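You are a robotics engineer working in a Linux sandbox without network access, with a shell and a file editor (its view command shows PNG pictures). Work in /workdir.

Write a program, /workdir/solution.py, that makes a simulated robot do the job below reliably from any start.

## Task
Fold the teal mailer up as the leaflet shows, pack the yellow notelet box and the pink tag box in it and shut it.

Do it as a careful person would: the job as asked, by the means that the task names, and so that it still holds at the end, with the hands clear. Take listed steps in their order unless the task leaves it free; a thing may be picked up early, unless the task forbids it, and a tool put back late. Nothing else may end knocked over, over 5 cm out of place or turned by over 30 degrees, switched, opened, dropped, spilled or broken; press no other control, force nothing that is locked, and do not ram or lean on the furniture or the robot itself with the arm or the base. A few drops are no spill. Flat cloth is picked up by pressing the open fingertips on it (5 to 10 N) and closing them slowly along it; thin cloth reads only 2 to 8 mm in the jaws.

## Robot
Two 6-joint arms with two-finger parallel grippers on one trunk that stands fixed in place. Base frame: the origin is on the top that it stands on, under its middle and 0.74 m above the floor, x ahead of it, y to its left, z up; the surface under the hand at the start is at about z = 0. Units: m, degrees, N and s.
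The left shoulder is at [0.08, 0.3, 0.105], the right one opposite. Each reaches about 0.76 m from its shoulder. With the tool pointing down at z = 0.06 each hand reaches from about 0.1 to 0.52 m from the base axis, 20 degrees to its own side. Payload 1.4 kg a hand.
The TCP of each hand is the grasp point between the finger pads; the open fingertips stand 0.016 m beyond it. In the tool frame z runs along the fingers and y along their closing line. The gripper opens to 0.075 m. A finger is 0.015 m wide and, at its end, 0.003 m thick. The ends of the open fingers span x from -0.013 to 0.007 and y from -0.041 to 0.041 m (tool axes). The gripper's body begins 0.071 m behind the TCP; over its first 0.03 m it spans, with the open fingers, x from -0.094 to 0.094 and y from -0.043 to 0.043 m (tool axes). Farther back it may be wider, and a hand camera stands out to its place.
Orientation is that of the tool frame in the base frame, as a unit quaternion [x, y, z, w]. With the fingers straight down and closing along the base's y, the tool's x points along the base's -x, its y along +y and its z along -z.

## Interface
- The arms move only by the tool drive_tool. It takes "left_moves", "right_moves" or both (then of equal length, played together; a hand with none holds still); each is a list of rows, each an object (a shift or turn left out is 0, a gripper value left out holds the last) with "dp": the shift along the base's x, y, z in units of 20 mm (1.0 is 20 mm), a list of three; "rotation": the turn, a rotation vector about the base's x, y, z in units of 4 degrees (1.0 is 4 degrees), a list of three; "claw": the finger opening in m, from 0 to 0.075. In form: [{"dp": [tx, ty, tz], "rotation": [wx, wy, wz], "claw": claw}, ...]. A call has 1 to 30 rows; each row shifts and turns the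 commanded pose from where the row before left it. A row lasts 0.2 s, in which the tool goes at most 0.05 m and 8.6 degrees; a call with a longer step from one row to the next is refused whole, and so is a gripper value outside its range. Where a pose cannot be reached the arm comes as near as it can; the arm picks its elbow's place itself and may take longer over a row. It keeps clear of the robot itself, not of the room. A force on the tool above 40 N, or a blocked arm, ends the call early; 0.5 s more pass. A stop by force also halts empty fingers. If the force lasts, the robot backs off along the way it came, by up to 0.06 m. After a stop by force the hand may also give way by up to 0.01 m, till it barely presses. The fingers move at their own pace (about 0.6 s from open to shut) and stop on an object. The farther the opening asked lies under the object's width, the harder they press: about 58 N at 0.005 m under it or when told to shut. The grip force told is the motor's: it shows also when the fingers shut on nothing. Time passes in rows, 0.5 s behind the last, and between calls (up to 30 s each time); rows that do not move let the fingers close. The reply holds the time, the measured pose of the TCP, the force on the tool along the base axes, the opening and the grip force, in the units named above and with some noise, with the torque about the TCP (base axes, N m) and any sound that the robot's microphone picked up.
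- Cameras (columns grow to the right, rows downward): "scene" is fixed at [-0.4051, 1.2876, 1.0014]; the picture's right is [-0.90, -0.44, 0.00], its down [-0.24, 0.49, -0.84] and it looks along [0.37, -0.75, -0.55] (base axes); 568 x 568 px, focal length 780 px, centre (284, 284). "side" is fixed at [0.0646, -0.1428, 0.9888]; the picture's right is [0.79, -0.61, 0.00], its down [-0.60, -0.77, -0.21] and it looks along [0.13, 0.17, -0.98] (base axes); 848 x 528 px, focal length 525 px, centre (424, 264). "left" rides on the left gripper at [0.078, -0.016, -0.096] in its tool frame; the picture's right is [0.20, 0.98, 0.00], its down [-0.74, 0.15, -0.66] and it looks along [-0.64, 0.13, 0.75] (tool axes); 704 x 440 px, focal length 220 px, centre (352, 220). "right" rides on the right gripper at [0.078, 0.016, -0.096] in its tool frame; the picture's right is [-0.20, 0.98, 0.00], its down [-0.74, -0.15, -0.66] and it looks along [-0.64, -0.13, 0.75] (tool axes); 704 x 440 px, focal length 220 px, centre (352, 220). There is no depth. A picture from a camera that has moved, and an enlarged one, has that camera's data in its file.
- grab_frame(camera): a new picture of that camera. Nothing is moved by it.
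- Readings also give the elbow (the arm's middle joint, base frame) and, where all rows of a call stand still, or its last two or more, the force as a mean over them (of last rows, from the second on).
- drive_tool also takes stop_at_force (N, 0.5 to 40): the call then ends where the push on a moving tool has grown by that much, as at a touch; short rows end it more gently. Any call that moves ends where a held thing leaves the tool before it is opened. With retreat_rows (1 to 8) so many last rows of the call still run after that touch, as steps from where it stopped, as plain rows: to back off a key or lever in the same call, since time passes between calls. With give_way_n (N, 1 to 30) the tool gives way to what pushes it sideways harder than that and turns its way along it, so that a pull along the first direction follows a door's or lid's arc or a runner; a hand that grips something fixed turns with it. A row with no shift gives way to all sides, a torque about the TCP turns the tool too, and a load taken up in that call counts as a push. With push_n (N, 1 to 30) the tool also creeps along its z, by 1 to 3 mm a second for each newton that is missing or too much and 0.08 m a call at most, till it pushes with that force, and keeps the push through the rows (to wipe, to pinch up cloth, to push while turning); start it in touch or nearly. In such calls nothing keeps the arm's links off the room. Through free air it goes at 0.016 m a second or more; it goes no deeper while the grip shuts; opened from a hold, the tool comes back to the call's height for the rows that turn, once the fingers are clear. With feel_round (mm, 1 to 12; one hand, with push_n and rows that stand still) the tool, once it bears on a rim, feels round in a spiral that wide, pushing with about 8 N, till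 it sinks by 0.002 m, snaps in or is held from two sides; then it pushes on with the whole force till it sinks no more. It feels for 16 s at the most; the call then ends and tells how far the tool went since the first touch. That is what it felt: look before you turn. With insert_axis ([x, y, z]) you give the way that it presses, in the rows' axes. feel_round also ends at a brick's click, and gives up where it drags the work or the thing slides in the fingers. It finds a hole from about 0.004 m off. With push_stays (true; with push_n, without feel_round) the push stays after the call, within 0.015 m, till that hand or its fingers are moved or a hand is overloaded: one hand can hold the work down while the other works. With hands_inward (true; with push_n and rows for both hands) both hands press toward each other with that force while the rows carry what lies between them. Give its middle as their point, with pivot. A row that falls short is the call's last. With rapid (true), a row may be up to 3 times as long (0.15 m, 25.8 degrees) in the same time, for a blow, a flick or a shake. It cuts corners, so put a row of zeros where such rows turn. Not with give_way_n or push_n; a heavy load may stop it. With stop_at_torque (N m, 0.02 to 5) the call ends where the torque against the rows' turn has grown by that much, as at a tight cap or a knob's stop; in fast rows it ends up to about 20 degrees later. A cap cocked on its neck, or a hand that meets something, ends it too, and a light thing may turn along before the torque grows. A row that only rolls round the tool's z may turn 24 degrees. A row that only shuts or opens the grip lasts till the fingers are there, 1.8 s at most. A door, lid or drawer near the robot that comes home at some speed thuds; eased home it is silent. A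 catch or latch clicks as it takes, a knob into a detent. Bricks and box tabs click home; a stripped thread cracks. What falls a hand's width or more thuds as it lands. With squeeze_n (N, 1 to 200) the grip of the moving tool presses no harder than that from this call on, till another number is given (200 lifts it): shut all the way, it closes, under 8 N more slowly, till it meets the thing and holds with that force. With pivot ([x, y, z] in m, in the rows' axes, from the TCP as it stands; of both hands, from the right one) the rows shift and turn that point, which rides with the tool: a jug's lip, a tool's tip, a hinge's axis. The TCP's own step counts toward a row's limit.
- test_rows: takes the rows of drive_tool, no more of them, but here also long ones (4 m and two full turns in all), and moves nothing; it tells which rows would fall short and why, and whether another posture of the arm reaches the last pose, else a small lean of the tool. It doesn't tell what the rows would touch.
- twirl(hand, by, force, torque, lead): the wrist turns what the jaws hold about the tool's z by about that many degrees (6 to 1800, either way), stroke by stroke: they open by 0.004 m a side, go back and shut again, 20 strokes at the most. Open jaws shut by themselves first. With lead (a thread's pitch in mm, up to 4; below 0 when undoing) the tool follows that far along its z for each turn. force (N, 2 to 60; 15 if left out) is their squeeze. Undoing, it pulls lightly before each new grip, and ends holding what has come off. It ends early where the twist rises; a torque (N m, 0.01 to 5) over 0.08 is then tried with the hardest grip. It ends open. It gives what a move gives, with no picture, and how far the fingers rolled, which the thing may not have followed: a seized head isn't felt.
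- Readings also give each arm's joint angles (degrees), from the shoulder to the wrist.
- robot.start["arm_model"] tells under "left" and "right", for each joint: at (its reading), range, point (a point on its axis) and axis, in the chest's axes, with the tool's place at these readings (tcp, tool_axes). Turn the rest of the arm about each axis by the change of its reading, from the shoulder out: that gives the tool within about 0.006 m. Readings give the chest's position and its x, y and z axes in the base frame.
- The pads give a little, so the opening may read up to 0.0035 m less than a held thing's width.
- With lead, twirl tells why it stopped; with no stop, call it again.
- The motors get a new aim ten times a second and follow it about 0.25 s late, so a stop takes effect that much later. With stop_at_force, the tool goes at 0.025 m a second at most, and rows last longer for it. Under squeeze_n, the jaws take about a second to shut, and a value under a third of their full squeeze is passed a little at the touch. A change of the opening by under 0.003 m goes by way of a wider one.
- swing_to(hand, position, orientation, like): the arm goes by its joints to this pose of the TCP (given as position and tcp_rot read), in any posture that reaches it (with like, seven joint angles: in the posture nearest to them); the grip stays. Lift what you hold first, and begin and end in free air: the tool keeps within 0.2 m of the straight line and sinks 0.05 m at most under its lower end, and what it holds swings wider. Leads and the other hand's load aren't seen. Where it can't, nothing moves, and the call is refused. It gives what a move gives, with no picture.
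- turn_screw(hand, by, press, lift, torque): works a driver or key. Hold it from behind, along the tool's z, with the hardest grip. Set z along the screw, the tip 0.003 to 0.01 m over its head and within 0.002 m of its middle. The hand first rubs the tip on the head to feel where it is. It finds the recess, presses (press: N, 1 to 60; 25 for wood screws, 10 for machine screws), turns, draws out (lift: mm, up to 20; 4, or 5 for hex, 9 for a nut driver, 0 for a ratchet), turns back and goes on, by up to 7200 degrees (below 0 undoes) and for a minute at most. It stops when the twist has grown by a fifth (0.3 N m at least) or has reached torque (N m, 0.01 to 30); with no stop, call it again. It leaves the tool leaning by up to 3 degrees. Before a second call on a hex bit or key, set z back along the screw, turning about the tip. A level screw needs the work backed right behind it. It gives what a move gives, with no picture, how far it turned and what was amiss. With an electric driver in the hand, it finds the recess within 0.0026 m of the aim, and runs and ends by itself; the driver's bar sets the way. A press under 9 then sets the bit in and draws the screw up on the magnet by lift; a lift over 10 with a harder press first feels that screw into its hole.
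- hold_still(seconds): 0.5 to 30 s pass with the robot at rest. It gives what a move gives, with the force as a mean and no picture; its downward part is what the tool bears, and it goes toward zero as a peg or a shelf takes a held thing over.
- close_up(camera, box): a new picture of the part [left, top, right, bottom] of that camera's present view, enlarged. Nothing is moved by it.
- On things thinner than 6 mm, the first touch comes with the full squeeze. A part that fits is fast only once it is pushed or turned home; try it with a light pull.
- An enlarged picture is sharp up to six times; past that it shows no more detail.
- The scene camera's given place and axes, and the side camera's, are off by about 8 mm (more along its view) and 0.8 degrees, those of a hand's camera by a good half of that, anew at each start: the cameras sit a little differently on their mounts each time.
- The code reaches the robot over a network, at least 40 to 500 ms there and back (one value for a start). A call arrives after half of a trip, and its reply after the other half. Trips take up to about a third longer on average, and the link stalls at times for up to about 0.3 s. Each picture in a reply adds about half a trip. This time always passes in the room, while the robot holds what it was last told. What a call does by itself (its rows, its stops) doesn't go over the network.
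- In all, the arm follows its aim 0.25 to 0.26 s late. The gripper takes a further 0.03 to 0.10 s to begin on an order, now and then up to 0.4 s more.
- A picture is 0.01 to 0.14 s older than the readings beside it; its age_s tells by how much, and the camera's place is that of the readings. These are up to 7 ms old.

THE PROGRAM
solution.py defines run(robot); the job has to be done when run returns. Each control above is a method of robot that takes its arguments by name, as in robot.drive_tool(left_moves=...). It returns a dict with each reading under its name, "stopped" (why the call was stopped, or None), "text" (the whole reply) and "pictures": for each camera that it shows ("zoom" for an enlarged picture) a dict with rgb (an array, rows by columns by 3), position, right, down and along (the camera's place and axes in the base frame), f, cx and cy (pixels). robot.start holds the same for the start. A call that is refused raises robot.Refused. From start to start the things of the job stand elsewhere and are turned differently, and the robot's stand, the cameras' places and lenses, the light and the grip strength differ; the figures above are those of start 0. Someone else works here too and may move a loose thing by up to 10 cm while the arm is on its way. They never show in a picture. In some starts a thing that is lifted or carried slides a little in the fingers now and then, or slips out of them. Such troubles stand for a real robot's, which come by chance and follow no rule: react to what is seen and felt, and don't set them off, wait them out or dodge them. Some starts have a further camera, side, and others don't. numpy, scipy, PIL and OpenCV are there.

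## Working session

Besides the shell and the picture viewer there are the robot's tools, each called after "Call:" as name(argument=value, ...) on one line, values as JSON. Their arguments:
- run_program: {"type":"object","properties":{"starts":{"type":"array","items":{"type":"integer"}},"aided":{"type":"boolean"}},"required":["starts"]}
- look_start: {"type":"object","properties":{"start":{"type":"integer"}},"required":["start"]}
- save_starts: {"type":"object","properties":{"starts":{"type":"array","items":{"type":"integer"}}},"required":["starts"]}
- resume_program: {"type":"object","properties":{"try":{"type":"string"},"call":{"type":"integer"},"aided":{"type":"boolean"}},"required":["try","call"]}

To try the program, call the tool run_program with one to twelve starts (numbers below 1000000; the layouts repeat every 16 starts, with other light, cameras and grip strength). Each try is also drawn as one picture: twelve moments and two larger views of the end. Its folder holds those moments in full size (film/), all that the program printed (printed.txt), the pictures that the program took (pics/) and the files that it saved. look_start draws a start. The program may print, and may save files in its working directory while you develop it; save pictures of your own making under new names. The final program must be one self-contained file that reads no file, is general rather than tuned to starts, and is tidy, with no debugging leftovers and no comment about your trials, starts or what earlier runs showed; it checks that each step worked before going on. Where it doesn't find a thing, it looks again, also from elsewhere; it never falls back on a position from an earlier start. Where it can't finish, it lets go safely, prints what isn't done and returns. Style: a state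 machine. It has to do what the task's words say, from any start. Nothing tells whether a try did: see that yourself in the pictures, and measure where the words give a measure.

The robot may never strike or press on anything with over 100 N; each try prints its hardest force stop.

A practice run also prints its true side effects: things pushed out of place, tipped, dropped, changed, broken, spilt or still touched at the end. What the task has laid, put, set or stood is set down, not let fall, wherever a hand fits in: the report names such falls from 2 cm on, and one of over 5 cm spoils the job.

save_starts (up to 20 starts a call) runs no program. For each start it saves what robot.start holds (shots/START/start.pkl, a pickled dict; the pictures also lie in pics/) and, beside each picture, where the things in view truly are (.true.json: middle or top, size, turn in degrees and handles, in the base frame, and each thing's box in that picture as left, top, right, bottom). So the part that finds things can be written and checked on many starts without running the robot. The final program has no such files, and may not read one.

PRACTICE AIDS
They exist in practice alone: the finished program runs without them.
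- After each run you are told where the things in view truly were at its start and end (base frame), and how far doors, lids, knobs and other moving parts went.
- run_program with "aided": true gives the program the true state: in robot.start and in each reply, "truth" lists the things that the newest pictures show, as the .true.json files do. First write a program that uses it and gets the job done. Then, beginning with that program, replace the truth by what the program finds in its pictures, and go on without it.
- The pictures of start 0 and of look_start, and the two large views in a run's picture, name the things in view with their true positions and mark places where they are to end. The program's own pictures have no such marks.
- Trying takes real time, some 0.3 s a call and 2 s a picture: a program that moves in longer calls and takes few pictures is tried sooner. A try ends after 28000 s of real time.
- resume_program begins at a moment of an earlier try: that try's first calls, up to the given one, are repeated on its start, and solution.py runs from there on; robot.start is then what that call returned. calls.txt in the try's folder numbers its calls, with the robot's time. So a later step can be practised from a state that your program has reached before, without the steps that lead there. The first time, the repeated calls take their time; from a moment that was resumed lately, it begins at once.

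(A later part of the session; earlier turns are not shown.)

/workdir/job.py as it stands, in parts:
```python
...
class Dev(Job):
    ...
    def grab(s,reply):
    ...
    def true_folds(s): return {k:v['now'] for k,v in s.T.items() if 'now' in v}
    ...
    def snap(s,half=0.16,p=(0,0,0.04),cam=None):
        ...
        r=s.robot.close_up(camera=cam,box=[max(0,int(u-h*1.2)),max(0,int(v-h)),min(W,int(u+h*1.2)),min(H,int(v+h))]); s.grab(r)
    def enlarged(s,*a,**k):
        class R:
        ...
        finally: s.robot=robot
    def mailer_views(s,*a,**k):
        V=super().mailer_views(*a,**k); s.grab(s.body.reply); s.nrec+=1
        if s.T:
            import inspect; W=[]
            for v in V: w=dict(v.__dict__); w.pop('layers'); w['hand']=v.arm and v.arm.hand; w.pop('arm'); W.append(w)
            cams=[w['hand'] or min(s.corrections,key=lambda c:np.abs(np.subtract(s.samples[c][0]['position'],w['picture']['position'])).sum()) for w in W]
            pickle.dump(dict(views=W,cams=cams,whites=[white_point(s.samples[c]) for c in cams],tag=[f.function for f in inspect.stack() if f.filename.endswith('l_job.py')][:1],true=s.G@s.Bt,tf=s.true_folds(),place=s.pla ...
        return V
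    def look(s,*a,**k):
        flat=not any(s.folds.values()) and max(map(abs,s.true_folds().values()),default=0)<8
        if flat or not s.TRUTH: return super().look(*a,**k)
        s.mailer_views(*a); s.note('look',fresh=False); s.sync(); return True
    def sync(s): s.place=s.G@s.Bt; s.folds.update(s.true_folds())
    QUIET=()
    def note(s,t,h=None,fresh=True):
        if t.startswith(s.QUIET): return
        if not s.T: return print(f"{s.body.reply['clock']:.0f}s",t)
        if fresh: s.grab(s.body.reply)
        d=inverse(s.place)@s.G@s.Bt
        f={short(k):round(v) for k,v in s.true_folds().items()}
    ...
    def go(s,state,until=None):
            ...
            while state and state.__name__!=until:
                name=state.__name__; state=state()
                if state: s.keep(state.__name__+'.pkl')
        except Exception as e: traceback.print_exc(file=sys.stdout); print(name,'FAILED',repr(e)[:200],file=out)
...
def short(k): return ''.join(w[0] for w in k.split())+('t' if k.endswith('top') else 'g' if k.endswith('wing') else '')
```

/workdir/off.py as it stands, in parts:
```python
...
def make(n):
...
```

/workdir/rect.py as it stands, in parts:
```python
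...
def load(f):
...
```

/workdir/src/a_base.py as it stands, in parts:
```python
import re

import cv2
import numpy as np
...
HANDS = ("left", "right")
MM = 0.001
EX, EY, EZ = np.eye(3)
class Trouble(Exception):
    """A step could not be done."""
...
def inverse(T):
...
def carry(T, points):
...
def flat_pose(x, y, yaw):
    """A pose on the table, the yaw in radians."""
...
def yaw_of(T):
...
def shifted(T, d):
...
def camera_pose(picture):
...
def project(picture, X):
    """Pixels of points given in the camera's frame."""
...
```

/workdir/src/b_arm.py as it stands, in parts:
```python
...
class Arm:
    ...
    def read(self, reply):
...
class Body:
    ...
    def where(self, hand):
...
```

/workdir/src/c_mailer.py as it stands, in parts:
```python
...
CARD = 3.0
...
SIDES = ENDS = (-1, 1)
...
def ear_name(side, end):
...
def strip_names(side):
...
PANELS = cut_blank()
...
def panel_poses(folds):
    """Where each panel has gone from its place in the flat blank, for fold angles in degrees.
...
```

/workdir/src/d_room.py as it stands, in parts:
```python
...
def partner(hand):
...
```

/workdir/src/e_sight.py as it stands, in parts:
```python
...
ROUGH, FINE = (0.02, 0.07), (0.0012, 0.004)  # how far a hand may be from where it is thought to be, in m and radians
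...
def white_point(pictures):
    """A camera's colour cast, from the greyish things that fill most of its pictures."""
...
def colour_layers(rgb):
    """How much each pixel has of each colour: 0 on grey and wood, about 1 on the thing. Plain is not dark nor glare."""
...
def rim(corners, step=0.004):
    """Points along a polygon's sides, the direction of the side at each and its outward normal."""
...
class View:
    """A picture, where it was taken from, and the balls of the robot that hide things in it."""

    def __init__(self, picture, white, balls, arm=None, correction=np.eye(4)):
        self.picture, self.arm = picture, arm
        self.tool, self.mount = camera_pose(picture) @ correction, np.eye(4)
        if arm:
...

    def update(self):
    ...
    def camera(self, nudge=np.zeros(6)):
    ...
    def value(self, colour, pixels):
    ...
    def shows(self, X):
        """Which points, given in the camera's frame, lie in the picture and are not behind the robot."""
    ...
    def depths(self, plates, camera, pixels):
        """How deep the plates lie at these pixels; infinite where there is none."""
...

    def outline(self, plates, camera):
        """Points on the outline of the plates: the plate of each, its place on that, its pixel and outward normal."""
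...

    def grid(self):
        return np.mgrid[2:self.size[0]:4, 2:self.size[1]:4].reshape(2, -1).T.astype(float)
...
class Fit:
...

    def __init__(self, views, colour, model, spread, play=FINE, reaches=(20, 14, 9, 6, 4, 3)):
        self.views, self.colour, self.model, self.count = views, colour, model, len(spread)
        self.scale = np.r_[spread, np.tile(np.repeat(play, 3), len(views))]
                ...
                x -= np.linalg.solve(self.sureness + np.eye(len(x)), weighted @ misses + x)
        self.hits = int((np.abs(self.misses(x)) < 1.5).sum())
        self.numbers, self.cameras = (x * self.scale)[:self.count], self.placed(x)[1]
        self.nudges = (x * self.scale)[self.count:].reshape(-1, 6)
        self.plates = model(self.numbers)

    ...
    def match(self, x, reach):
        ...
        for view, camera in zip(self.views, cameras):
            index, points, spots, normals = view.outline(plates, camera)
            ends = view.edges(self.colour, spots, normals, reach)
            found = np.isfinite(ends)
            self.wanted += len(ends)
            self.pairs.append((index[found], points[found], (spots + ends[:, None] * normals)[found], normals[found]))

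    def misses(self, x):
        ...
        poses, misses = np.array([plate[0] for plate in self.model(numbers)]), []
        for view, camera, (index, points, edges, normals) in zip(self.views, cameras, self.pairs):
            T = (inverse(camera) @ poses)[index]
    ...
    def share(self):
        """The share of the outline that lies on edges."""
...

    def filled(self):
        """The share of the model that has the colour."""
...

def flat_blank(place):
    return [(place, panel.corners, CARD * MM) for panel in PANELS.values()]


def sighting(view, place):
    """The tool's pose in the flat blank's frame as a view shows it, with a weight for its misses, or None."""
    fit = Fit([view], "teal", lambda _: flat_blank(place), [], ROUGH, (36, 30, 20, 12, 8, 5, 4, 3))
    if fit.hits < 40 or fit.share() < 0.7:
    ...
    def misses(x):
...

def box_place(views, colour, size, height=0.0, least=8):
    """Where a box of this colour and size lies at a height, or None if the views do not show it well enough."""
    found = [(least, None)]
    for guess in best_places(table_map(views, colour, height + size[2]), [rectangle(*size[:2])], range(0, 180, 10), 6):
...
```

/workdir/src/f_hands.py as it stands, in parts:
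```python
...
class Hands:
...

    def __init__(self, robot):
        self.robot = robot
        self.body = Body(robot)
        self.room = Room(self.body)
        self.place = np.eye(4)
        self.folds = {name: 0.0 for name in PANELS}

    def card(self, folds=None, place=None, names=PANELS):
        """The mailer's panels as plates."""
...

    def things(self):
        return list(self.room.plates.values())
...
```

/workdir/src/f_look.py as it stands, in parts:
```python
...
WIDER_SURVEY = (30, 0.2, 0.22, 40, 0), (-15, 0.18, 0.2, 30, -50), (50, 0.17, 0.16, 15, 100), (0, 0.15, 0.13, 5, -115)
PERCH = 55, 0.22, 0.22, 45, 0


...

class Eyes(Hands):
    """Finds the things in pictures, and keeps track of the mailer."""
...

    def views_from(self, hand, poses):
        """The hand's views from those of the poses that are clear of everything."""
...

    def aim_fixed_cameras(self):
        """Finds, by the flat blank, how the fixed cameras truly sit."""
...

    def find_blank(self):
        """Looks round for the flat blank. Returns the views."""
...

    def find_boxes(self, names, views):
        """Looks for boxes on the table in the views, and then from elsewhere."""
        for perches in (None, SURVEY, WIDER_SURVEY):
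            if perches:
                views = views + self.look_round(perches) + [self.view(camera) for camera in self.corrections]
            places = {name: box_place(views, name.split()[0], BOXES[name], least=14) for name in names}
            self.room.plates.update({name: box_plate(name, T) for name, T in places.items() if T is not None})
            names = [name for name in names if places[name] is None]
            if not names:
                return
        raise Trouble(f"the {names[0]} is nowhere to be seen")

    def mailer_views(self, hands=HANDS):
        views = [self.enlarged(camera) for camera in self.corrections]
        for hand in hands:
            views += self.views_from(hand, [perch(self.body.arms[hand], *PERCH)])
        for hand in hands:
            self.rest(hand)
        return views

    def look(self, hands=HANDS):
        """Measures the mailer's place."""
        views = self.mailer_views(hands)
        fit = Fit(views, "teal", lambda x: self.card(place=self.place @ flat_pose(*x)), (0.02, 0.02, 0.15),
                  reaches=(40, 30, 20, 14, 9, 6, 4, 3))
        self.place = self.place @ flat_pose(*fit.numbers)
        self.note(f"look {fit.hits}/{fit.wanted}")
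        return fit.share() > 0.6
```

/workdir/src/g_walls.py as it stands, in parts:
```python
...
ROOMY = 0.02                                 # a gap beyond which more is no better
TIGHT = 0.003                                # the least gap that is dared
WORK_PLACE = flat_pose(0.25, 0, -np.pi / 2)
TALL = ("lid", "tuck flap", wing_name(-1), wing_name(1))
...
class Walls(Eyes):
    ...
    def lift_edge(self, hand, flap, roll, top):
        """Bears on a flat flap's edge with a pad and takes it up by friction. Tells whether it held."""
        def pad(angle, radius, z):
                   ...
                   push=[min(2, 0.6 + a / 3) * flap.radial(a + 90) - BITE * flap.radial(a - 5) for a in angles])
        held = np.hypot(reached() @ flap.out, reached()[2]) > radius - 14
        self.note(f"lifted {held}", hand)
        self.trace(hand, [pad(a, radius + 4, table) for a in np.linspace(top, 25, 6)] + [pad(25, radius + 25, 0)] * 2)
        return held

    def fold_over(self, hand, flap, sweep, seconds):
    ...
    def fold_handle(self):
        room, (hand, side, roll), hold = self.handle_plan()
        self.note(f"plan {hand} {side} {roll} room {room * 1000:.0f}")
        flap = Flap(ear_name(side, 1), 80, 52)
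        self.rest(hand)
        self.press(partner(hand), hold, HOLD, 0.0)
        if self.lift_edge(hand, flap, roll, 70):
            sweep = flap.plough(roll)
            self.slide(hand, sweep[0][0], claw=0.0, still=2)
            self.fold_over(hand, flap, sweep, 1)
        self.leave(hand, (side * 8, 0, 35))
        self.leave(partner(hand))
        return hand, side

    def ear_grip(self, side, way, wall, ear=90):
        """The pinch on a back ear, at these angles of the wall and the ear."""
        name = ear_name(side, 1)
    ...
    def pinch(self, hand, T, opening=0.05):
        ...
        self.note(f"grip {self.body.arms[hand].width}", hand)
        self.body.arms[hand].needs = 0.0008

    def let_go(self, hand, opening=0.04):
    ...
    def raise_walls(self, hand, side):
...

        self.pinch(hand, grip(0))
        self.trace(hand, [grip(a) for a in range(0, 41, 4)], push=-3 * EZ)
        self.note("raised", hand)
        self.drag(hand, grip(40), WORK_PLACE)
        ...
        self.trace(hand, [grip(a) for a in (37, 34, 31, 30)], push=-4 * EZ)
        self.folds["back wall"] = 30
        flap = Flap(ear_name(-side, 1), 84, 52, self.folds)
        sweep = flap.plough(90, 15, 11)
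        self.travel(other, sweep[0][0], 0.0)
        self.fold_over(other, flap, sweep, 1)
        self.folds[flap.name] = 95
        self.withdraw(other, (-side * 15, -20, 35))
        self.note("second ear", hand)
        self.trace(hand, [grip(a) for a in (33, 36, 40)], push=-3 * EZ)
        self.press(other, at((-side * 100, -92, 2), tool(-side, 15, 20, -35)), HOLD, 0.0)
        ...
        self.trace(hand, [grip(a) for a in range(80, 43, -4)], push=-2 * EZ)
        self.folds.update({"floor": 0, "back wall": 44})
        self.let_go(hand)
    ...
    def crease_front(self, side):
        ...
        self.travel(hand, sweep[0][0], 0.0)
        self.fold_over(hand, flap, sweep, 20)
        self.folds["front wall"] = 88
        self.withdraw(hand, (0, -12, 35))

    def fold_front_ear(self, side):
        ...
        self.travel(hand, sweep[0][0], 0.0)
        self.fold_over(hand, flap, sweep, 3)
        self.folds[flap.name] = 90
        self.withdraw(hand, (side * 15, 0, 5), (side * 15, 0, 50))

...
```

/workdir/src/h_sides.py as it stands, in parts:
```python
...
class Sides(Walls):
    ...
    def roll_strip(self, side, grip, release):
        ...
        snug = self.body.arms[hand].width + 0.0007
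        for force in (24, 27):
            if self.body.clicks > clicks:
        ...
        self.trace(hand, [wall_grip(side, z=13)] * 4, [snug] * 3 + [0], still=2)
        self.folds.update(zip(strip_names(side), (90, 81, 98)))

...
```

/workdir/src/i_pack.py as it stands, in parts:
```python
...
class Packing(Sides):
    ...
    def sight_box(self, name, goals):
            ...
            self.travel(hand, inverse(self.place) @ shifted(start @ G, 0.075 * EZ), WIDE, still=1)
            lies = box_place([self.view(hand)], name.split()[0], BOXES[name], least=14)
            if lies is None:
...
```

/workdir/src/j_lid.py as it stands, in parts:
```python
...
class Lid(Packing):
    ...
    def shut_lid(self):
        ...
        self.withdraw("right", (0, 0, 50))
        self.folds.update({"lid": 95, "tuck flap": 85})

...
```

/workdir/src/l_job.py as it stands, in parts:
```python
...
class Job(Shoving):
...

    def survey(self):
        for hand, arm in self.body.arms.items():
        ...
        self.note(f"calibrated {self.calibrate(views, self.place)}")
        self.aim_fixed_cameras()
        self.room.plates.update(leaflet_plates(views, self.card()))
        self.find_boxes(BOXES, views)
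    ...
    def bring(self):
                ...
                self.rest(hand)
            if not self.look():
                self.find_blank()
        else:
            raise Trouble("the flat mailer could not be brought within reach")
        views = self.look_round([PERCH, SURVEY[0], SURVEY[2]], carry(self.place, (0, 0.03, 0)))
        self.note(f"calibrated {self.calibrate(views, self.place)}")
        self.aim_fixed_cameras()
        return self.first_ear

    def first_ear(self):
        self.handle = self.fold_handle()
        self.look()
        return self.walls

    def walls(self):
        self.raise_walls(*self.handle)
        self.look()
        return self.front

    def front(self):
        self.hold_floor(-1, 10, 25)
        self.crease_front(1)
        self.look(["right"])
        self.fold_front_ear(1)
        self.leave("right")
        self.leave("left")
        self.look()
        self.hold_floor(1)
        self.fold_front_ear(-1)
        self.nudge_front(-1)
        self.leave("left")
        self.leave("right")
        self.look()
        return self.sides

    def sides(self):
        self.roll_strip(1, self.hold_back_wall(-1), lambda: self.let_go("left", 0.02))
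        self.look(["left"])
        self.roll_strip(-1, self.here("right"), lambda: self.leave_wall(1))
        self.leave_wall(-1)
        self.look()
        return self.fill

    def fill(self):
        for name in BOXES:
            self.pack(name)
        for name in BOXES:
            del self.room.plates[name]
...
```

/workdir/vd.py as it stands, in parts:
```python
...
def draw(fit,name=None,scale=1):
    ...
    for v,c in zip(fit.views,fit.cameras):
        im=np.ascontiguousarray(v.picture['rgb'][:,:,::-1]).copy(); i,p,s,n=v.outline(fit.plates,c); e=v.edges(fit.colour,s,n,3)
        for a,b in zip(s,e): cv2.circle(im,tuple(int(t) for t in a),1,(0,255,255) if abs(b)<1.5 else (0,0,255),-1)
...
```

View /workdir/v/a.png

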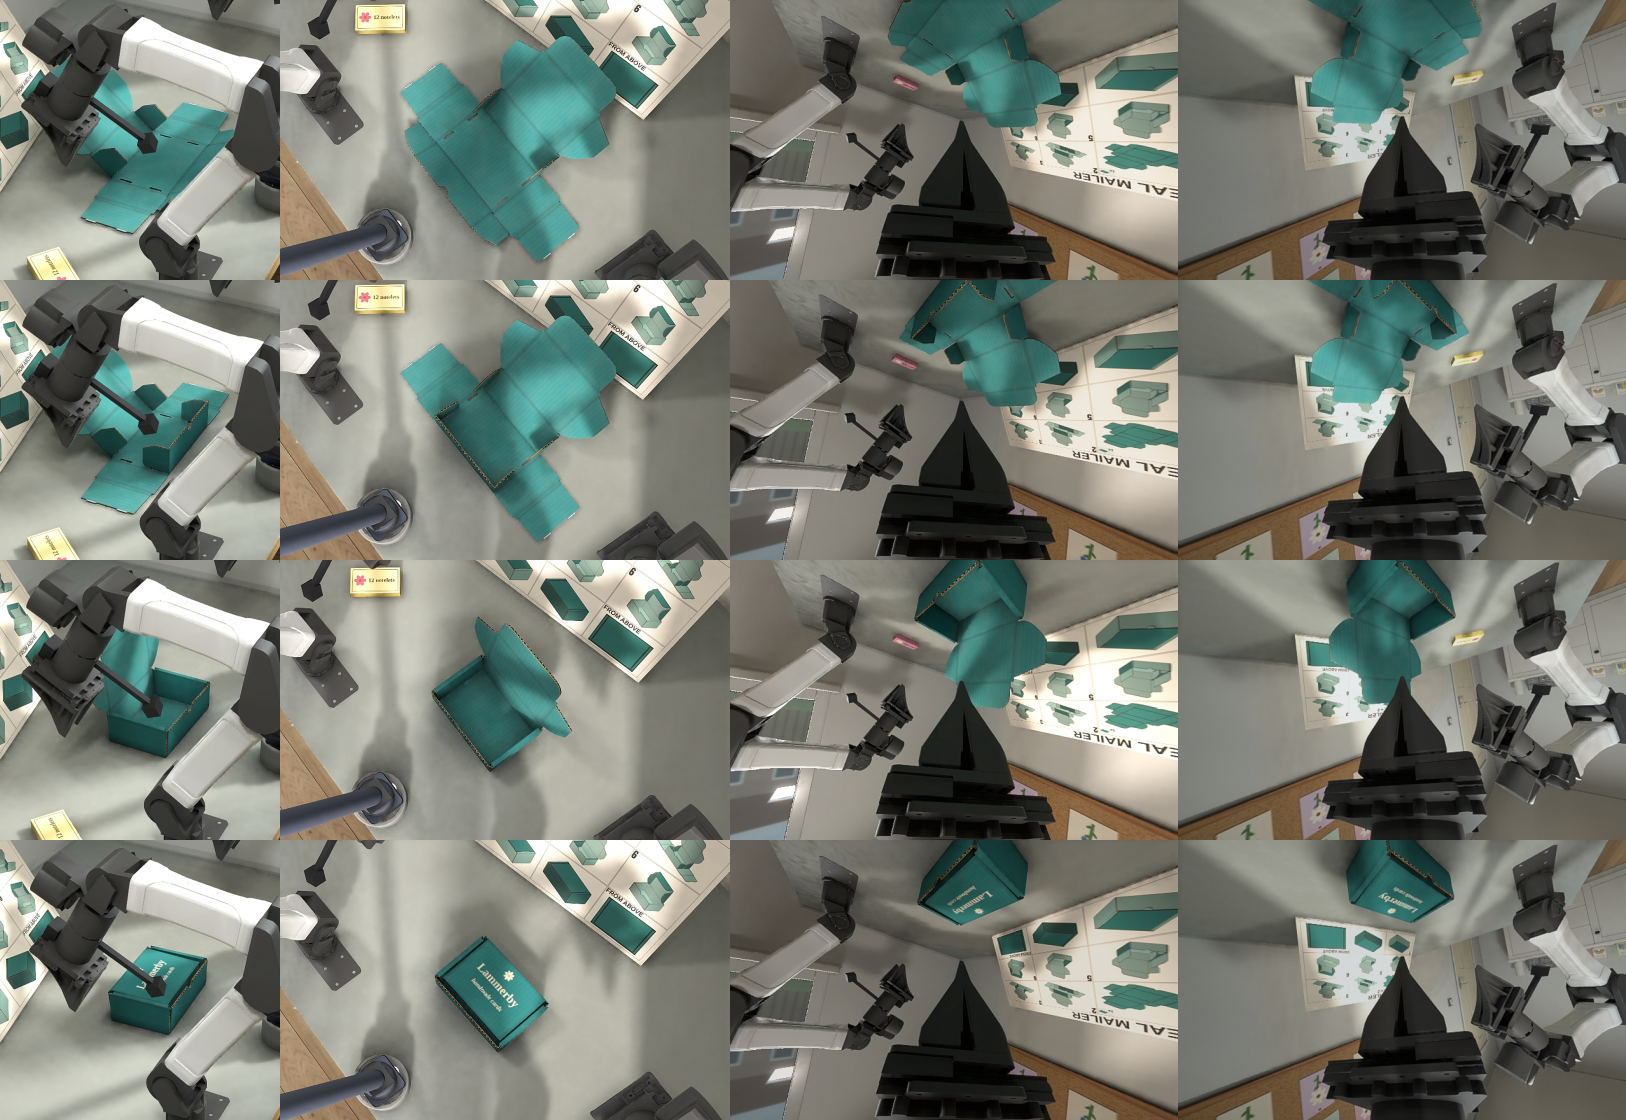

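```bash
cd /workdir && python - <<'E'
s=open('/workdir/src/e_sight.py').read()
a=s.index("    def outline("); b=s.index("    def grid(")
s=s[:a]+'''    def outline(self, plates, camera, cuts):
        """Points on the outline of the plates and, with cuts, on their other rims that are in view.

        For each: its plate, its place on that, its pixel, its outward normal and whether it is on the outline.
        """
        parts = []
        for index, (T, corners, thickness) in enumerate(plates):
            points, along, out = rim(corners)
            points[:, 2] = np.clip((inverse(T) @ camera)[2, 3], 0, thickness)
            X = [carry(inverse(camera) @ T, points + MM * d) for d in (0, along, out)]
            parts.append((np.full(len(points), index), points, *X))
        index, points, *X = (np.concatenate(column) for column in zip(*parts))
        spots, further, outward = (project(self.picture, x) for x in X)
        normals = (further - spots)[:, ::-1] * (1, -1)
        lengths = np.linalg.norm(normals, axis=1, keepdims=True) + 1e-9
        normals *= np.sign((normals * (outward - spots)).sum(1, keepdims=True)) / lengths
        keep = self.shows(X[0]) & (lengths[:, 0] > 0.15)
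        outer = keep.copy()
        for beyond in (2.5, 6):
            outer[outer] = np.isinf(self.depths(plates, camera, (spots + beyond * normals)[outer]))
        inner = keep & ~outer & cuts & (((X[2] - X[0]) * X[0]).sum(1) < -0.3 * MM * np.linalg.norm(X[0], axis=1))
        inner[inner] = self.depths(plates, camera, spots[inner]) > X[0][inner, 2] - 0.004
        points[inner, 2] = CARD * MM / 2
        T = (inverse(camera) @ np.array([plate[0] for plate in plates]))[index]
        spots = project(self.picture, np.einsum("nij,nj->ni", T[:, :3, :3], points) + T[:, :3, 3])
        return [column[outer | inner] for column in (index, points, spots, normals, outer)]

    def edges(self, colour, spots, normals, outer, reach):
        """How far along each normal the colour ends, or a cut edge breaks it; NaN where not within reach (pixels)."""
        steps = np.arange(-reach - 3, reach + 3.1, 0.5)
        v = self.value(colour, spots[:, None] + normals[:, None] * steps[:, None])
        steps, before, behind = steps[6:-6], v[:, :-12], v[:, 12:]
        ends = np.where((before > 0.55) & (behind < 0.35), v[:, 4:-8] - v[:, 8:-4], 0)
        breaks = np.minimum(np.minimum(before, behind), 1) - v[:, 6:-6]
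        drop = np.nan_to_num(np.where(outer[:, None], ends, breaks))
        best = np.argmax(np.minimum(drop, 0.8) * np.exp(-0.5 * (steps / reach) ** 2), 1)
        most = drop[np.arange(len(best)), best]
        weights = np.maximum(drop - most[:, None] / 2, 0) * (np.abs(steps - steps[best, None]) <= 2)
        return np.where(most > 0.25, weights @ steps / (weights.sum(1) + 1e-9), np.nan)

'''+s[b:]
s=s.replace("reaches=(20, 14, 9, 6, 4, 3)):\n        self.views, self.colour, self.model, self.count = views, colour, model, len(spread)",
 "reaches=(20, 14, 9, 6, 4, 3), cuts=False):\n        self.views, self.colour, self.model, self.count, self.cuts = views, colour, model, len(spread), cuts")
s=s.replace('''        self.hits = int((np.abs(self.misses(x)) < 1.5).sum())
''','''        close = np.abs(self.misses(x)) < 1.5
        self.hits = int((close & np.concatenate([pair[4] for pair in self.pairs])).sum())
        self.support = np.bincount(np.concatenate([pair[0] for pair in self.pairs])[close], minlength=len(PANELS))
''')
s=s.replace('''            index, points, spots, normals = view.outline(plates, camera)
            ends = view.edges(self.colour, spots, normals, reach)
            found = np.isfinite(ends)
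            self.wanted += len(ends)
            self.pairs.append((index[found], points[found], (spots + ends[:, None] * normals)[found], normals[found]))
''','''            index, points, spots, normals, outer = view.outline(plates, camera, self.cuts and reach < 15)
            ends = view.edges(self.colour, spots, normals, outer, reach)
            self.wanted += outer.sum()
            self.pairs.append([column[np.isfinite(ends)] for column in (
                index, points, spots + ends[:, None] * normals, normals, outer)])
''')
s=s.replace("(index, points, edges, normals) in zip","(index, points, edges, normals, _) in zip")
s=s.replace("        self.nudges = (x * self.scale)[self.count:].reshape(-1, 6)\n","")
open('/workdir/src/e_sight.py','w').write(s)
s=open('/workdir/vd.py').read()
s=s.replace("i,p,s,n=v.outline(fit.plates,c); e=v.edges(fit.colour,s,n,3)","i,p,s,n,o=v.outline(fit.plates,c,fit.cuts); e=v.edges(fit.colour,s,n,o,3)")
s+='''
def load_look(f):
    L=pickle.load(open(f,'rb')); V=[]
    for w,white in zip(L['views'],L['whites']):
        v=View.__new__(View); v.__dict__.update(w); v.arm=None; v.layers=colour_layers(w['picture']['rgb']/white); V.append(v)
    return L,V
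def plates_of(place,folds):
    P=panel_poses(folds); return [(place@P[n],PANELS[n].corners,CARD*MM) for n in PANELS]
'''
open('/workdir/vd.py','w').write(s)
E
cat > d4.py <<'E'
from vd import *
import time
names=list(PANELS)[1:]
for f in sorted(glob.glob(f'runs/{sys.argv[1]}*/look*.pkl'))[2:]:
    L,V=load_look(f); print(f[-6:-4],L['tag'][0],end=' ')
    f0=np.array([L['folds'][n] for n in names]); tf=np.array([L['tf'].get(n,0) for n in names])
    for n in names:
        if abs(L['tf'].get(n,0)-L['folds'][n])>40: f0[names.index(n)]=90
    spread=np.r_[.012,.012,.08,np.where(np.abs(f0)>8,10,2.5)]
    for sub in (('left','right'),('scene','side','left','right')):
        t=time.time(); W=[v for v,c in zip(V,L['cams']) if c in sub]
        fit=Fit(W,'teal',lambda x:plates_of(L['place']@flat_pose(*x[:3]),dict(zip(names,f0+x[3:]))),spread,reaches=(30,20,14,9,6,4,3),cuts=True)
        d=inverse(L['true'])@L['place']@flat_pose(*fit.numbers[:3]); e=f0+fit.numbers[3:]-tf
        print('|',np.round(d[:2,3]*1000,1),round(np.degrees(yaw_of(d)),1),f'{fit.share():.2f}',' '.join(f'{short(n)}{x:+.0f}' for n,x in zip(names,e) if abs(x)>3),end=' ')
    print(round(time.time()-t))
E
python d4.py 070_start0
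cat > d3.py <<'E'
from off import *
j=make(0); j.place=WORK_PLACE; arm=j.body.arms['left']
S=[{}, {'back wall':44,'front wall':88},{'back wall':88,'front wall':90,**{n:a for s in SIDES for n,a in zip(strip_names(s),(90,87,92))}}]
pts=[np.vstack([carry(T,rim(c)[0]) for T,c,_ in j.card(f,WORK_PLACE if f else flat_pose(.18,0,-np.pi/2))]) for f in S]; pic=j.samples['left'][0]; out=[]
for b in (35,45,55,65):
 for r in (.13,.16,.19,.22):
  for z in (.16,.19,.22,.25):
   for tilt in (20,30,40):
    for roll in (-20,0,20,40):
     T=perch(arm,b,r,z,tilt,roll); st=j.room.stances('left',[T],0)
     if j.room.gap(st)<.02: continue
     sh=[]
     for P in pts:
        X=carry(inverse(T@arm.mount),P); px=project(pic,X); ok=(px>10).all(1)&(px<(694,430)).all(1)&(np.abs(px[:,0]-352)>(px[:,1]-185)*.75); sh.append(ok.mean())
     out.append((round(sum(sh),2),b,r,z,tilt,roll,np.round(sh,2).tolist(),round(j.room.gap(st)*1000)))
for o in sorted(out)[-5:]: print(o)
E
python d3.py
```

```text
03 first_ear | [-0.2  1.9] 0.2 0.99  | [-0.5  1.7] 0.1 0.98  1
04 walls | [-0.2  1.5] 0.1 0.91 fw+6 bw-38 | [-0.3  0.8] 0.0 0.88 fw+6 bw-39 1
05 front | [0.6 1.5] 0.0 0.79 rfe+16 | [-0.9  1. ] 0.3 0.73 lfe+13 lbe+3 rfe+14 1
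06 front | [-0.3  2.3] 0.3 0.89  | [-0.3  1.6] 0.3 0.79  1
07 front | [-0.7  1.3] 0.3 0.92 fw-4 | [-0.7  1. ] 0.2 0.90 fw-4 1
08 sides | [1.6 0.3] 0.6 0.79 rfe+11 rbe-5 row+5 rwtt-5 riw+6 | [ 3.5 -0.6] 0.2 0.80 rfe+16 rbe-8 rwtt-5 riw+6 1
09 sides | [-0.5  2.1] 0.2 0.84 l+3 lfe+12 lbe-10 liw+7 rfe+6 rbe-10 row+4 rwtt+8 | [-0.6  2. ] -0.0 0.69 l+3 lfe+15 llwg+4 rfe+12 rbe-5 rlwg+3 row+3 riw+6 1
10 fill | [-1.   2.1] 0.2 0.84 l+4 lfe+7 lbe-10 lwtt+8 rfe+6 rbe-11 rwtt+7 | [-1.1  2.3] -0.1 0.72 l+3 lfe+8 llwg+3 lwtt+22 liw-14 rfe+11 rbe-5 rlwg+3 row+3 riw+5 1
11 shut | [0.9 1.7] 0.2 0.89 l-5 tf+10 lfe+9 lbe-11 lwtt+8 rfe+6 rbe-7 row+4 rwtt+8 | [-0.3  0.8] 0.0 0.64 bw+4 l+7 lfe+4 lbe-10 llwg-3 rfe+9 rbe-5 rlwg-3 row+4 1
12 finish | [0.5 1.8] 0.2 0.87 fw+4 bw+6 l-6 tf+3 lfe+5 lwtt+9 rfe+5 rbe-4 row+3 rwtt+6 | [0.2 1.5] 0.1 0.84 fw+5 bw+5 lbe-10 lwtt+20 liw-11 rfe+10 rbe-4 riw+5 1
(np.float64(2.88), 65, 0.16, 0.19, 30, 20, [0.96, 0.96, 0.96], 30)
(np.float64(2.88), 65, 0.16, 0.22, 30, 20, [0.91, 0.97, 1.0], 28)
(np.float64(2.9), 65, 0.13, 0.19, 30, 40, [0.93, 0.97, 1.0], 23)
(np.float64(2.91), 55, 0.16, 0.22, 30, 40, [0.97, 0.96, 0.99], 27)
(np.float64(2.93), 55, 0.13, 0.22, 40, 40, [0.96, 0.96, 1.0], 26)
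```

```bash
cd /workdir && python - <<'E'
s=open('/workdir/src/f_look.py').read()
s=s.replace("PERCH = 55, 0.22, 0.22, 45, 0\n","PERCHES = (55, 0.16, 0.22, 30, 40), (50, 0.2, 0.17, 35, 0)\n")
a=s.index("class Eyes(Hands):"); b=s.index("    def views_from(")
s=s[:a]+'''def likeliest_place(views, place, folds):
    """Of many places round one, that at which most of the mailer falls on teal."""
    poses = panel_poses(folds)
    points = np.vstack([carry(poses[name], np.c_[0.9 * p.corners + 0.1 * p.corners.mean(0), np.zeros(len(p.corners))])
                        for name, p in PANELS.items()])
    shifts = np.mgrid[-0.12:0.121:0.01, -0.12:0.121:0.01, 0:1].reshape(3, -1).T
    found = []
    for yaw in np.radians(np.arange(-45, 46, 5)):
        turned = place @ flat_pose(0, 0, yaw)
        scores = -np.linalg.norm(shifts, axis=1)
        for view in views:
            X = carry(inverse(view.camera()), carry(turned, points) + shifts[:, None])
            scores += np.nan_to_num(view.value("teal", project(view.picture, X)).clip(0, 0.6), nan=0.3).mean(1) * 10
        found.append((scores.max(), shifted(turned, shifts[np.argmax(scores)])))
    return max(found, key=lambda f: f[0])[1]


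def fit_mailer(views, place, folds):
    """Measures place and folds, beginning from a guess. Returns how well they fit, and them."""
    rolled = [side for side in SIDES if folds[strip_names(side)[1]] > 75]
    hidden = [name for side in rolled for name in strip_names(side)[1:] + [ear_name(side, end) for end in ENDS]]
    free = [name for name in list(PANELS)[1:] if name not in hidden]

    def state(x):
        return place @ flat_pose(*x[:3]), {**folds, **{name: folds[name] + d for name, d in zip(free, x[3:])}}

    spread = [0.012, 0.012, 0.08] + [10 if abs(folds[name]) > 8 else 3 for name in free]
    fit = Fit(views, "teal", lambda x: mailer_plates(*state(x)), spread, reaches=(30, 20, 14, 9, 6, 4, 3), cuts=True)
    return fit, *state(fit.numbers)


class Eyes(Hands):
    """Finds the things in pictures, and keeps track of the mailer."""

    def __init__(self, robot):
        super().__init__(robot)
        self.samples = {camera: [picture] for camera, picture in robot.start["pictures"].items()}
        self.measured = dict(self.folds)

    def view(self, camera):
        picture = self.body.picture(camera)
        self.samples[camera] = (self.samples[camera] + [picture])[:9]
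        balls = np.vstack([self.room.now(hand).true for hand in HANDS])
        return View(picture, white_point(self.samples[camera]), balls, self.body.arms.get(camera))

'''+s[b:]
a=s.index("    def aim_fixed_cameras("); b=s.index("    def find_blank(")
s=s[:a]+s[b:]
a=s.index("    def find_boxes(")
s=s[:a]+'''    def find_boxes(self, names, views):
        """Looks for boxes on the table in the views, and then from elsewhere."""
        others = (lambda: views, lambda: self.look_round(SURVEY), lambda: self.look_round(WIDER_SURVEY),
                  lambda: [self.view("scene")])
        for more in others:
            seen = more()
            places = {name: box_place(seen, name.split()[0], BOXES[name]) for name in names}
            self.room.plates.update({name: box_plate(name, T) for name, T in places.items() if T is not None})
            names = [name for name in names if places[name] is None]
            if not names:
                return
        raise Trouble(f"the {names[0]} is nowhere to be seen")

    def mailer_views(self, hands, numbers):
        views = []
        for hand in hands:
            views += self.views_from(hand, [perch(self.body.arms[hand], *numbers)])
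            self.rest(hand)
        return views

    def guesses(self):
        """The folds as they should be now, and as they are if some of what was done since the last look has failed."""
        groups = [strip_names(side) for side in SIDES]
        groups += [[name] for name in PANELS if not any(name in group for group in groups)]
        moved = [group for group in groups if abs(self.folds[group[0]] - self.measured[group[0]]) > 25]
        return [self.folds] + [self.measured] * (len(moved) > 1) + [
            {**self.folds, **{name: self.measured[name] + share * (self.folds[name] - self.measured[name]) for name in group}}
            for group in moved for share in (0, 0.6)]

    def look(self, hands=HANDS):
        """Measures the mailer's place and folds, from a second side if they are not clear from the first."""
        views, place = [], self.place
        for numbers in PERCHES:
            views += self.mailer_views(hands, numbers)
            for again in (False, True) if views else ():
                place = likeliest_place(views, self.place, self.folds) if again else place
                fits = [fit_mailer(views, place, folds) for folds in self.guesses()]
                fit, place, folds = max(fits, key=lambda f: f[0].worth() + 8 * (f is fits[0]))
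                self.note(f"fit {fit.hits}/{fit.wanted} {[int(f[0].worth()) for f in fits]}")
                if fit.hits > 80 and fit.share() > 0.72:
                    self.place, self.folds, self.measured = place, folds, dict(folds)
                    return
        raise Trouble("the mailer cannot be made out")
'''
open('/workdir/src/f_look.py','w').write(s)

s=open('/workdir/src/e_sight.py').read()
s=s.replace('''    def __init__(self, picture, white, balls, arm=None, correction=np.eye(4)):
        self.picture, self.arm = picture, arm
        self.tool, self.mount = camera_pose(picture) @ correction, np.eye(4)''','''    def __init__(self, picture, white, balls, arm):
        self.picture, self.arm = picture, arm
        self.tool, self.mount = camera_pose(picture), np.eye(4)''')
s=s.replace('''        self.support = np.bincount(np.concatenate([pair[0] for pair in self.pairs])[close], minlength=len(PANELS))
''','''        self.cut_hits = int(close.sum()) - self.hits
''')
s=s.replace('''    def filled(self):''','''    def worth(self):
        """For comparing models of one thing in the same views."""
        return self.hits + self.cut_hits - (self.wanted - self.hits)

    def filled(self):''')
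s=s.replace('''def flat_blank(place):
    return [(place, panel.corners, CARD * MM) for panel in PANELS.values()]


''','')
s=s.replace('''    fit = Fit([view], "teal", lambda _: flat_blank(place), [], ROUGH''','''    blank = mailer_plates(place, {})
    fit = Fit([view], "teal", lambda _: blank, [], ROUGH''')
s=s.replace("def box_place(views, colour, size, height=0.0, least=8):","def box_place(views, colour, size, height=0.0):").replace("found = [(least, None)]","found = [(14, None)]")
open('/workdir/src/e_sight.py','w').write(s)
s=open('/workdir/src/c_mailer.py').read()
s+='''

def mailer_plates(place, folds, names=PANELS):
    """The panels as plates: the pose of each, its corners and its thickness."""
    poses = panel_poses(folds)
    return [(place @ poses[name], PANELS[name].corners, CARD * MM) for name in names]
'''
open('/workdir/src/c_mailer.py','w').write(s)
s=open('/workdir/src/f_hands.py').read()
a=s.index("    def card(self"); b=s.index("    def things(")
s=s[:a]+'''    def card(self, names=PANELS):
        return mailer_plates(self.place, self.folds, names)

'''+s[b:]
open('/workdir/src/f_hands.py','w').write(s)
s=open('/workdir/src/i_pack.py').read()
s=s.replace(", least=14)",")")
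open('/workdir/src/i_pack.py','w').write(s)

s=open('/workdir/src/g_walls.py').read()
s=s.replace('''        if self.lift_edge(hand, flap, roll, 70):
            sweep = flap.plough(roll)
            self.slide(hand, sweep[0][0], claw=0.0, still=2)
            self.fold_over(hand, flap, sweep, 1)
''','''        sweep = flap.plough(roll)
        if self.folds[flap.name] > 18:
            self.travel(hand, sweep[0][0], 0.0)
        else:
            self.lift_edge(hand, flap, roll, 70)
            self.slide(hand, sweep[0][0], claw=0.0, still=2)
        self.folds[flap.name] = 95
        self.fold_over(hand, flap, sweep, 1)
''')
s=s.replace('''        held = np.hypot(reached() @ flap.out, reached()[2]) > radius - 14
        self.note(f"lifted {held}", hand)
''','''        self.note("lifted", hand)
''').replace("        return held\n","").replace("takes it up by friction. Tells whether it held.","takes it up by friction.")
s=s.replace('''        self.note(f"plan {hand} {side} {roll} room {room * 1000:.0f}")
''','''        self.note(f"plan {hand} {side} {roll} room {room * 1000:.0f}")
        if room < 0:
            raise Trouble("the hands have no room at the back ears")
''').replace("        self.leave(partner(hand))\n        return hand, side\n","        self.leave(partner(hand))\n")
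s=s.replace('''        self.pinch(hand, grip(0))
        self.trace(hand, [grip(a) for a in range(0, 41, 4)], push=-3 * EZ)
''','''        self.pinch(hand, grip(self.folds["back wall"]))
        self.trace(hand, [grip(a) for a in np.linspace(self.folds["back wall"], 40, 11)], push=-3 * EZ)
''')
s=s.replace('''        self.folds["back wall"] = 30
        flap = Flap(ear_name(-side, 1), 84, 52, self.folds)
        sweep = flap.plough(90, 15, 11)
        self.travel(other, sweep[0][0], 0.0)
        self.fold_over(other, flap, sweep, 1)
        self.folds[flap.name] = 95
        self.withdraw(other, (-side * 15, -20, 35))
''','''        self.folds["back wall"] = 30
        flap = Flap(ear_name(-side, 1), 84, 52, self.folds)
        if self.folds[flap.name] < FOLDED:
            sweep = flap.plough(90, 15, 11)
            self.travel(other, sweep[0][0], 0.0)
            self.folds[flap.name] = 95
            self.fold_over(other, flap, sweep, 1)
            self.withdraw(other, (-side * 15, -20, 35))
''')
s=s.replace('''self.folds.update({"floor": 0, "back wall": 44})''','''self.folds.update({"floor": 0, "front wall": 27, "back wall": 42})''')
s=s.replace("TIGHT = 0.003                                # the least gap that is dared\n","FOLDED = 80                                  # degrees from which an ear or a wall counts as folded\n")
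s=s.replace('''        self.body.arms[hand].needs = 0.0008
''','''        if not 0.0008 < self.body.arms[hand].width < 0.007:
            raise Trouble(f"the {hand} hand missed the card")
        self.body.arms[hand].needs = 0.0008
''')
s=s.replace('''        self.fold_over(hand, flap, sweep, 20)
        self.folds["front wall"] = 88
''','''        self.folds.update({"front wall": 88, ear_name(-1, -1): -14, ear_name(1, -1): -14})
        self.fold_over(hand, flap, sweep, 20)
''')
s=s.replace('''        self.fold_over(hand, flap, sweep, 3)
        self.folds[flap.name] = 90
''','''        self.folds.update({"front wall": 84, flap.name: 93})
        self.fold_over(hand, flap, sweep, 3)
''')
open('/workdir/src/g_walls.py','w').write(s)
s=open('/workdir/src/h_sides.py').read()
s=s.replace("self.folds.update(zip(strip_names(side), (90, 81, 98)))","self.folds.update(zip(strip_names(side) + [ear_name(side, end) for end in ENDS], (90, 87, 92, 90, 90)))")
s=s.replace("for force in (24, 27):","for force in (25, 28, 30):")
open('/workdir/src/h_sides.py','w').write(s)
s=open('/workdir/src/j_lid.py').read()
s=s.replace('''self.folds.update({"lid": 95, "tuck flap": 85})''','''self.folds.update({"back wall": 87, "lid": 95, "tuck flap": 85})''')
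open('/workdir/src/j_lid.py','w').write(s)

s=open('/workdir/src/l_job.py').read()
s=s.replace("        self.aim_fixed_cameras()\n","").replace("self.look_round([PERCH, SURVEY[0], SURVEY[2]]","self.look_round([*PERCHES, SURVEY[0]]")
s=s.replace('''            if not self.look():
                self.find_blank()
''','''            try:
                self.look()
            except Trouble:
                self.find_blank()
            self.folds = dict.fromkeys(PANELS, 0.0)
''')
a=s.index("        return self.first_ear")
s=s[:a]+'''        return self.first_ear

    def assess(self):
        """Looks at the mailer and chooses the first step that is not done."""
        self.look()
        folds = self.folds
        back_ears, front_ears = ([folds[ear_name(side, end)] for side in SIDES] for end in (1, -1))
        walls = [folds[strip_names(side)[0]] for side in SIDES]
        if max(walls) < 20:
            if max(back_ears) < FOLDED:
                return self.first_ear
            if min(back_ears) < FOLDED or folds["front wall"] < 14 or folds["back wall"] < 30:
                return self.walls
            if folds["front wall"] < 70:
                return self.front_wall
            if min(front_ears) < FOLDED:
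                return self.front_ear
            if folds["front wall"] < FOLDED:
                return self.upright
        if min(walls) < FOLDED:
            return self.sides
        if any(name in self.room.plates for name in BOXES):
            return self.fill
        if folds["lid"] < FOLDED:
            return self.shut
        return None if self.tries["finish"] else self.finish

    def first_ear(self):
        self.fold_handle()
        return self.assess

    def walls(self):
        side = max(SIDES, key=lambda side: self.folds[ear_name(side, 1)])
        self.raise_walls(HAND_AT[side], side)
        return self.assess

    def front_wall(self):
        self.hold_floor(-1, 10, 25)
        self.crease_front(1)
        self.leave("left")
        return self.assess

    def front_ear(self):
        side = 1 if self.folds[ear_name(1, -1)] < FOLDED else -1
        self.hold_floor(-side)
        self.fold_front_ear(side)
        if side < 0:
            self.nudge_front(side)
        self.leave(HAND_AT[side])
        self.leave(HAND_AT[-side])
        return self.assess

    def upright(self):
        self.hold_floor(1)
        self.nudge_front(-1)
        for hand in HANDS:
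            self.leave(hand)
        return self.assess

    def sides(self):
        self.roll_strip(1, self.hold_back_wall(-1), lambda: self.let_go("left", 0.02))
        self.look(["left"])
        self.roll_strip(-1, self.here("right"), lambda: self.leave_wall(1))
        self.leave_wall(-1)
        return self.assess

    def fill(self):
        name = next(name for name in BOXES if name in self.room.plates)
        self.pack(name)
        del self.room.plates[name]
        return self.assess

    def shut(self):
        self.roll_tuck(self.fold_wings())
        self.shut_lid()
        for hand in HANDS:
            self.rest(hand)
        return self.assess

    def finish(self):
        self.square_up()
        return self.assess
'''
s=s.replace('''    def survey(self):''','''    def __init__(self, robot):
        super().__init__(robot)
        self.tries = Counter()
        self.table = self.goal = None

    def survey(self):''')
open('/workdir/src/l_job.py','w').write(s)
s=open('/workdir/src/a_base.py').read()
s=s.replace("import re\n","import re\nfrom collections import Counter\n")
open('/workdir/src/a_base.py','w').write(s)

s=open('/workdir/job.py').read()
a=s.index("    def enlarged("); b=s.index("    def sync(")
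s=s[:a]+'''    def mailer_views(s,*a,**k):
        V=super().mailer_views(*a,**k); s.nrec+=1; W=[]
        if s.T: s.snap(.2); s.fresh=set(s.seen)
        for v in V: w=dict(v.__dict__); w.pop('layers'); w['hand']=v.arm.hand; w.pop('arm'); W.append(w)
        cams=[w['hand'] for w in W]
        pickle.dump(dict(views=W,cams=cams,whites=[white_point(s.samples[c]) for c in cams],tag=[getattr(s,'state','')],true=s.G@s.Bt if s.T else None,tf=s.true_folds(),fresh=getattr(s,'fresh',()),place=s.place,folds=dict(s.folds),measured=s.measured,plates=s.room.plates),open(f'look{s.nrec:02d}.pkl','wb'))
        return V
    def view(s,camera):
        robot=s.body.robot
        class R:
            def grab_frame(_,**kw): r=robot.grab_frame(**kw); s.grab(r); return r
        s.body.robot=R()
        try: return super().view(camera)
        finally: s.body.robot=robot
    def look(s,*a,**k):
        super().look(*a,**k); tf=s.true_folds()
        if s.T: s.note('LOOK err '+' '.join(f'{short(n)}{s.folds[n]-v:+.0f}' for n,v in tf.items() if abs(s.folds[n]-v)>4 and n in s.fresh),fresh=False)
        else: s.note('LOOK '+' '.join(f'{short(n)}{v:.0f}' for n,v in s.folds.items() if abs(v)>4)+f' at {s.place[0,3]*1000:.0f},{s.place[1,3]*1000:.0f},{np.degrees(yaw_of(s.place)):.0f}')
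'''+s[b:]
s=s.replace('''                name=state.__name__; state=state()
                if state: s.keep(state.__name__+'.pkl')''','''                name=state.__name__; s.tries[name]+=1
                if name!='assess':
                    if s.tries[name]>(4 if name=='front_ear' else 2): raise Trouble('too many tries')
                    s.state=name; print('==',name); s.keep(f'{name}{s.tries[name]}.pkl')
                state=state()''')
open('/workdir/job.py','w').write(s)
s=open('vd.py').read().replace("def plates_of","def flat_blank(p): return mailer_plates(p,{})\ndef plates_of"); open('vd.py','w').write(s)
E
cat > d4.py <<'E'
from vd import *
for f in sorted(glob.glob(f'runs/{sys.argv[1]}*/look*.pkl')):
    L,V=load_look(f); V=[v for v,c in zip(V,L['cams']) if c in HANDS]; P=L['place']@flat_pose(.07,-.05,.3)
    p=likeliest_place(V,P,L['folds']); d=inverse(L['true'])@p; fit,pl,fo=fit_mailer(V,p,L['folds']); e=inverse(L['true'])@pl
    print(f[-6:-4],np.round(d[:2,3]*1000),round(np.degrees(yaw_of(d))),np.round(e[:2,3]*1000),f'{fit.hits}/{fit.wanted}',fit.cut_hits,end=' ; ')
E
python d4.py 070_start0
```

```text
01 [ 35. -31.] 44 [ 33. -29.] 52/380 0 ; 02 [2. 9.] 0 [1. 4.] 455/457 15 ; 03 [8. 7.] 2 [-0.  2.] 434/460 13 ; 04 [-21.  30.] -8 [-0.  2.] 467/686 18 ; 05 [ 80. -11.] -28 [62. 33.] 92/283 2 ; 06 [-10.  10.] -3 [-0.  2.] 556/625 113 ; 07 [-11.  10.] -3 [-1.  1.] 571/621 129 ; 08 [30. 61.] 54 [23. 57.] 49/270 4 ; 09 [ 0. 10.] 2 [-1.  2.] 518/613 87 ; 10 [-1.  8.] -3 [-1.  2.] 528/617 64 ; 11 [-4. -3.] -1 [1. 2.] 583/658 87 ; 12 [3. 2.] -2 [1. 2.] 521/599 168 ; 
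```

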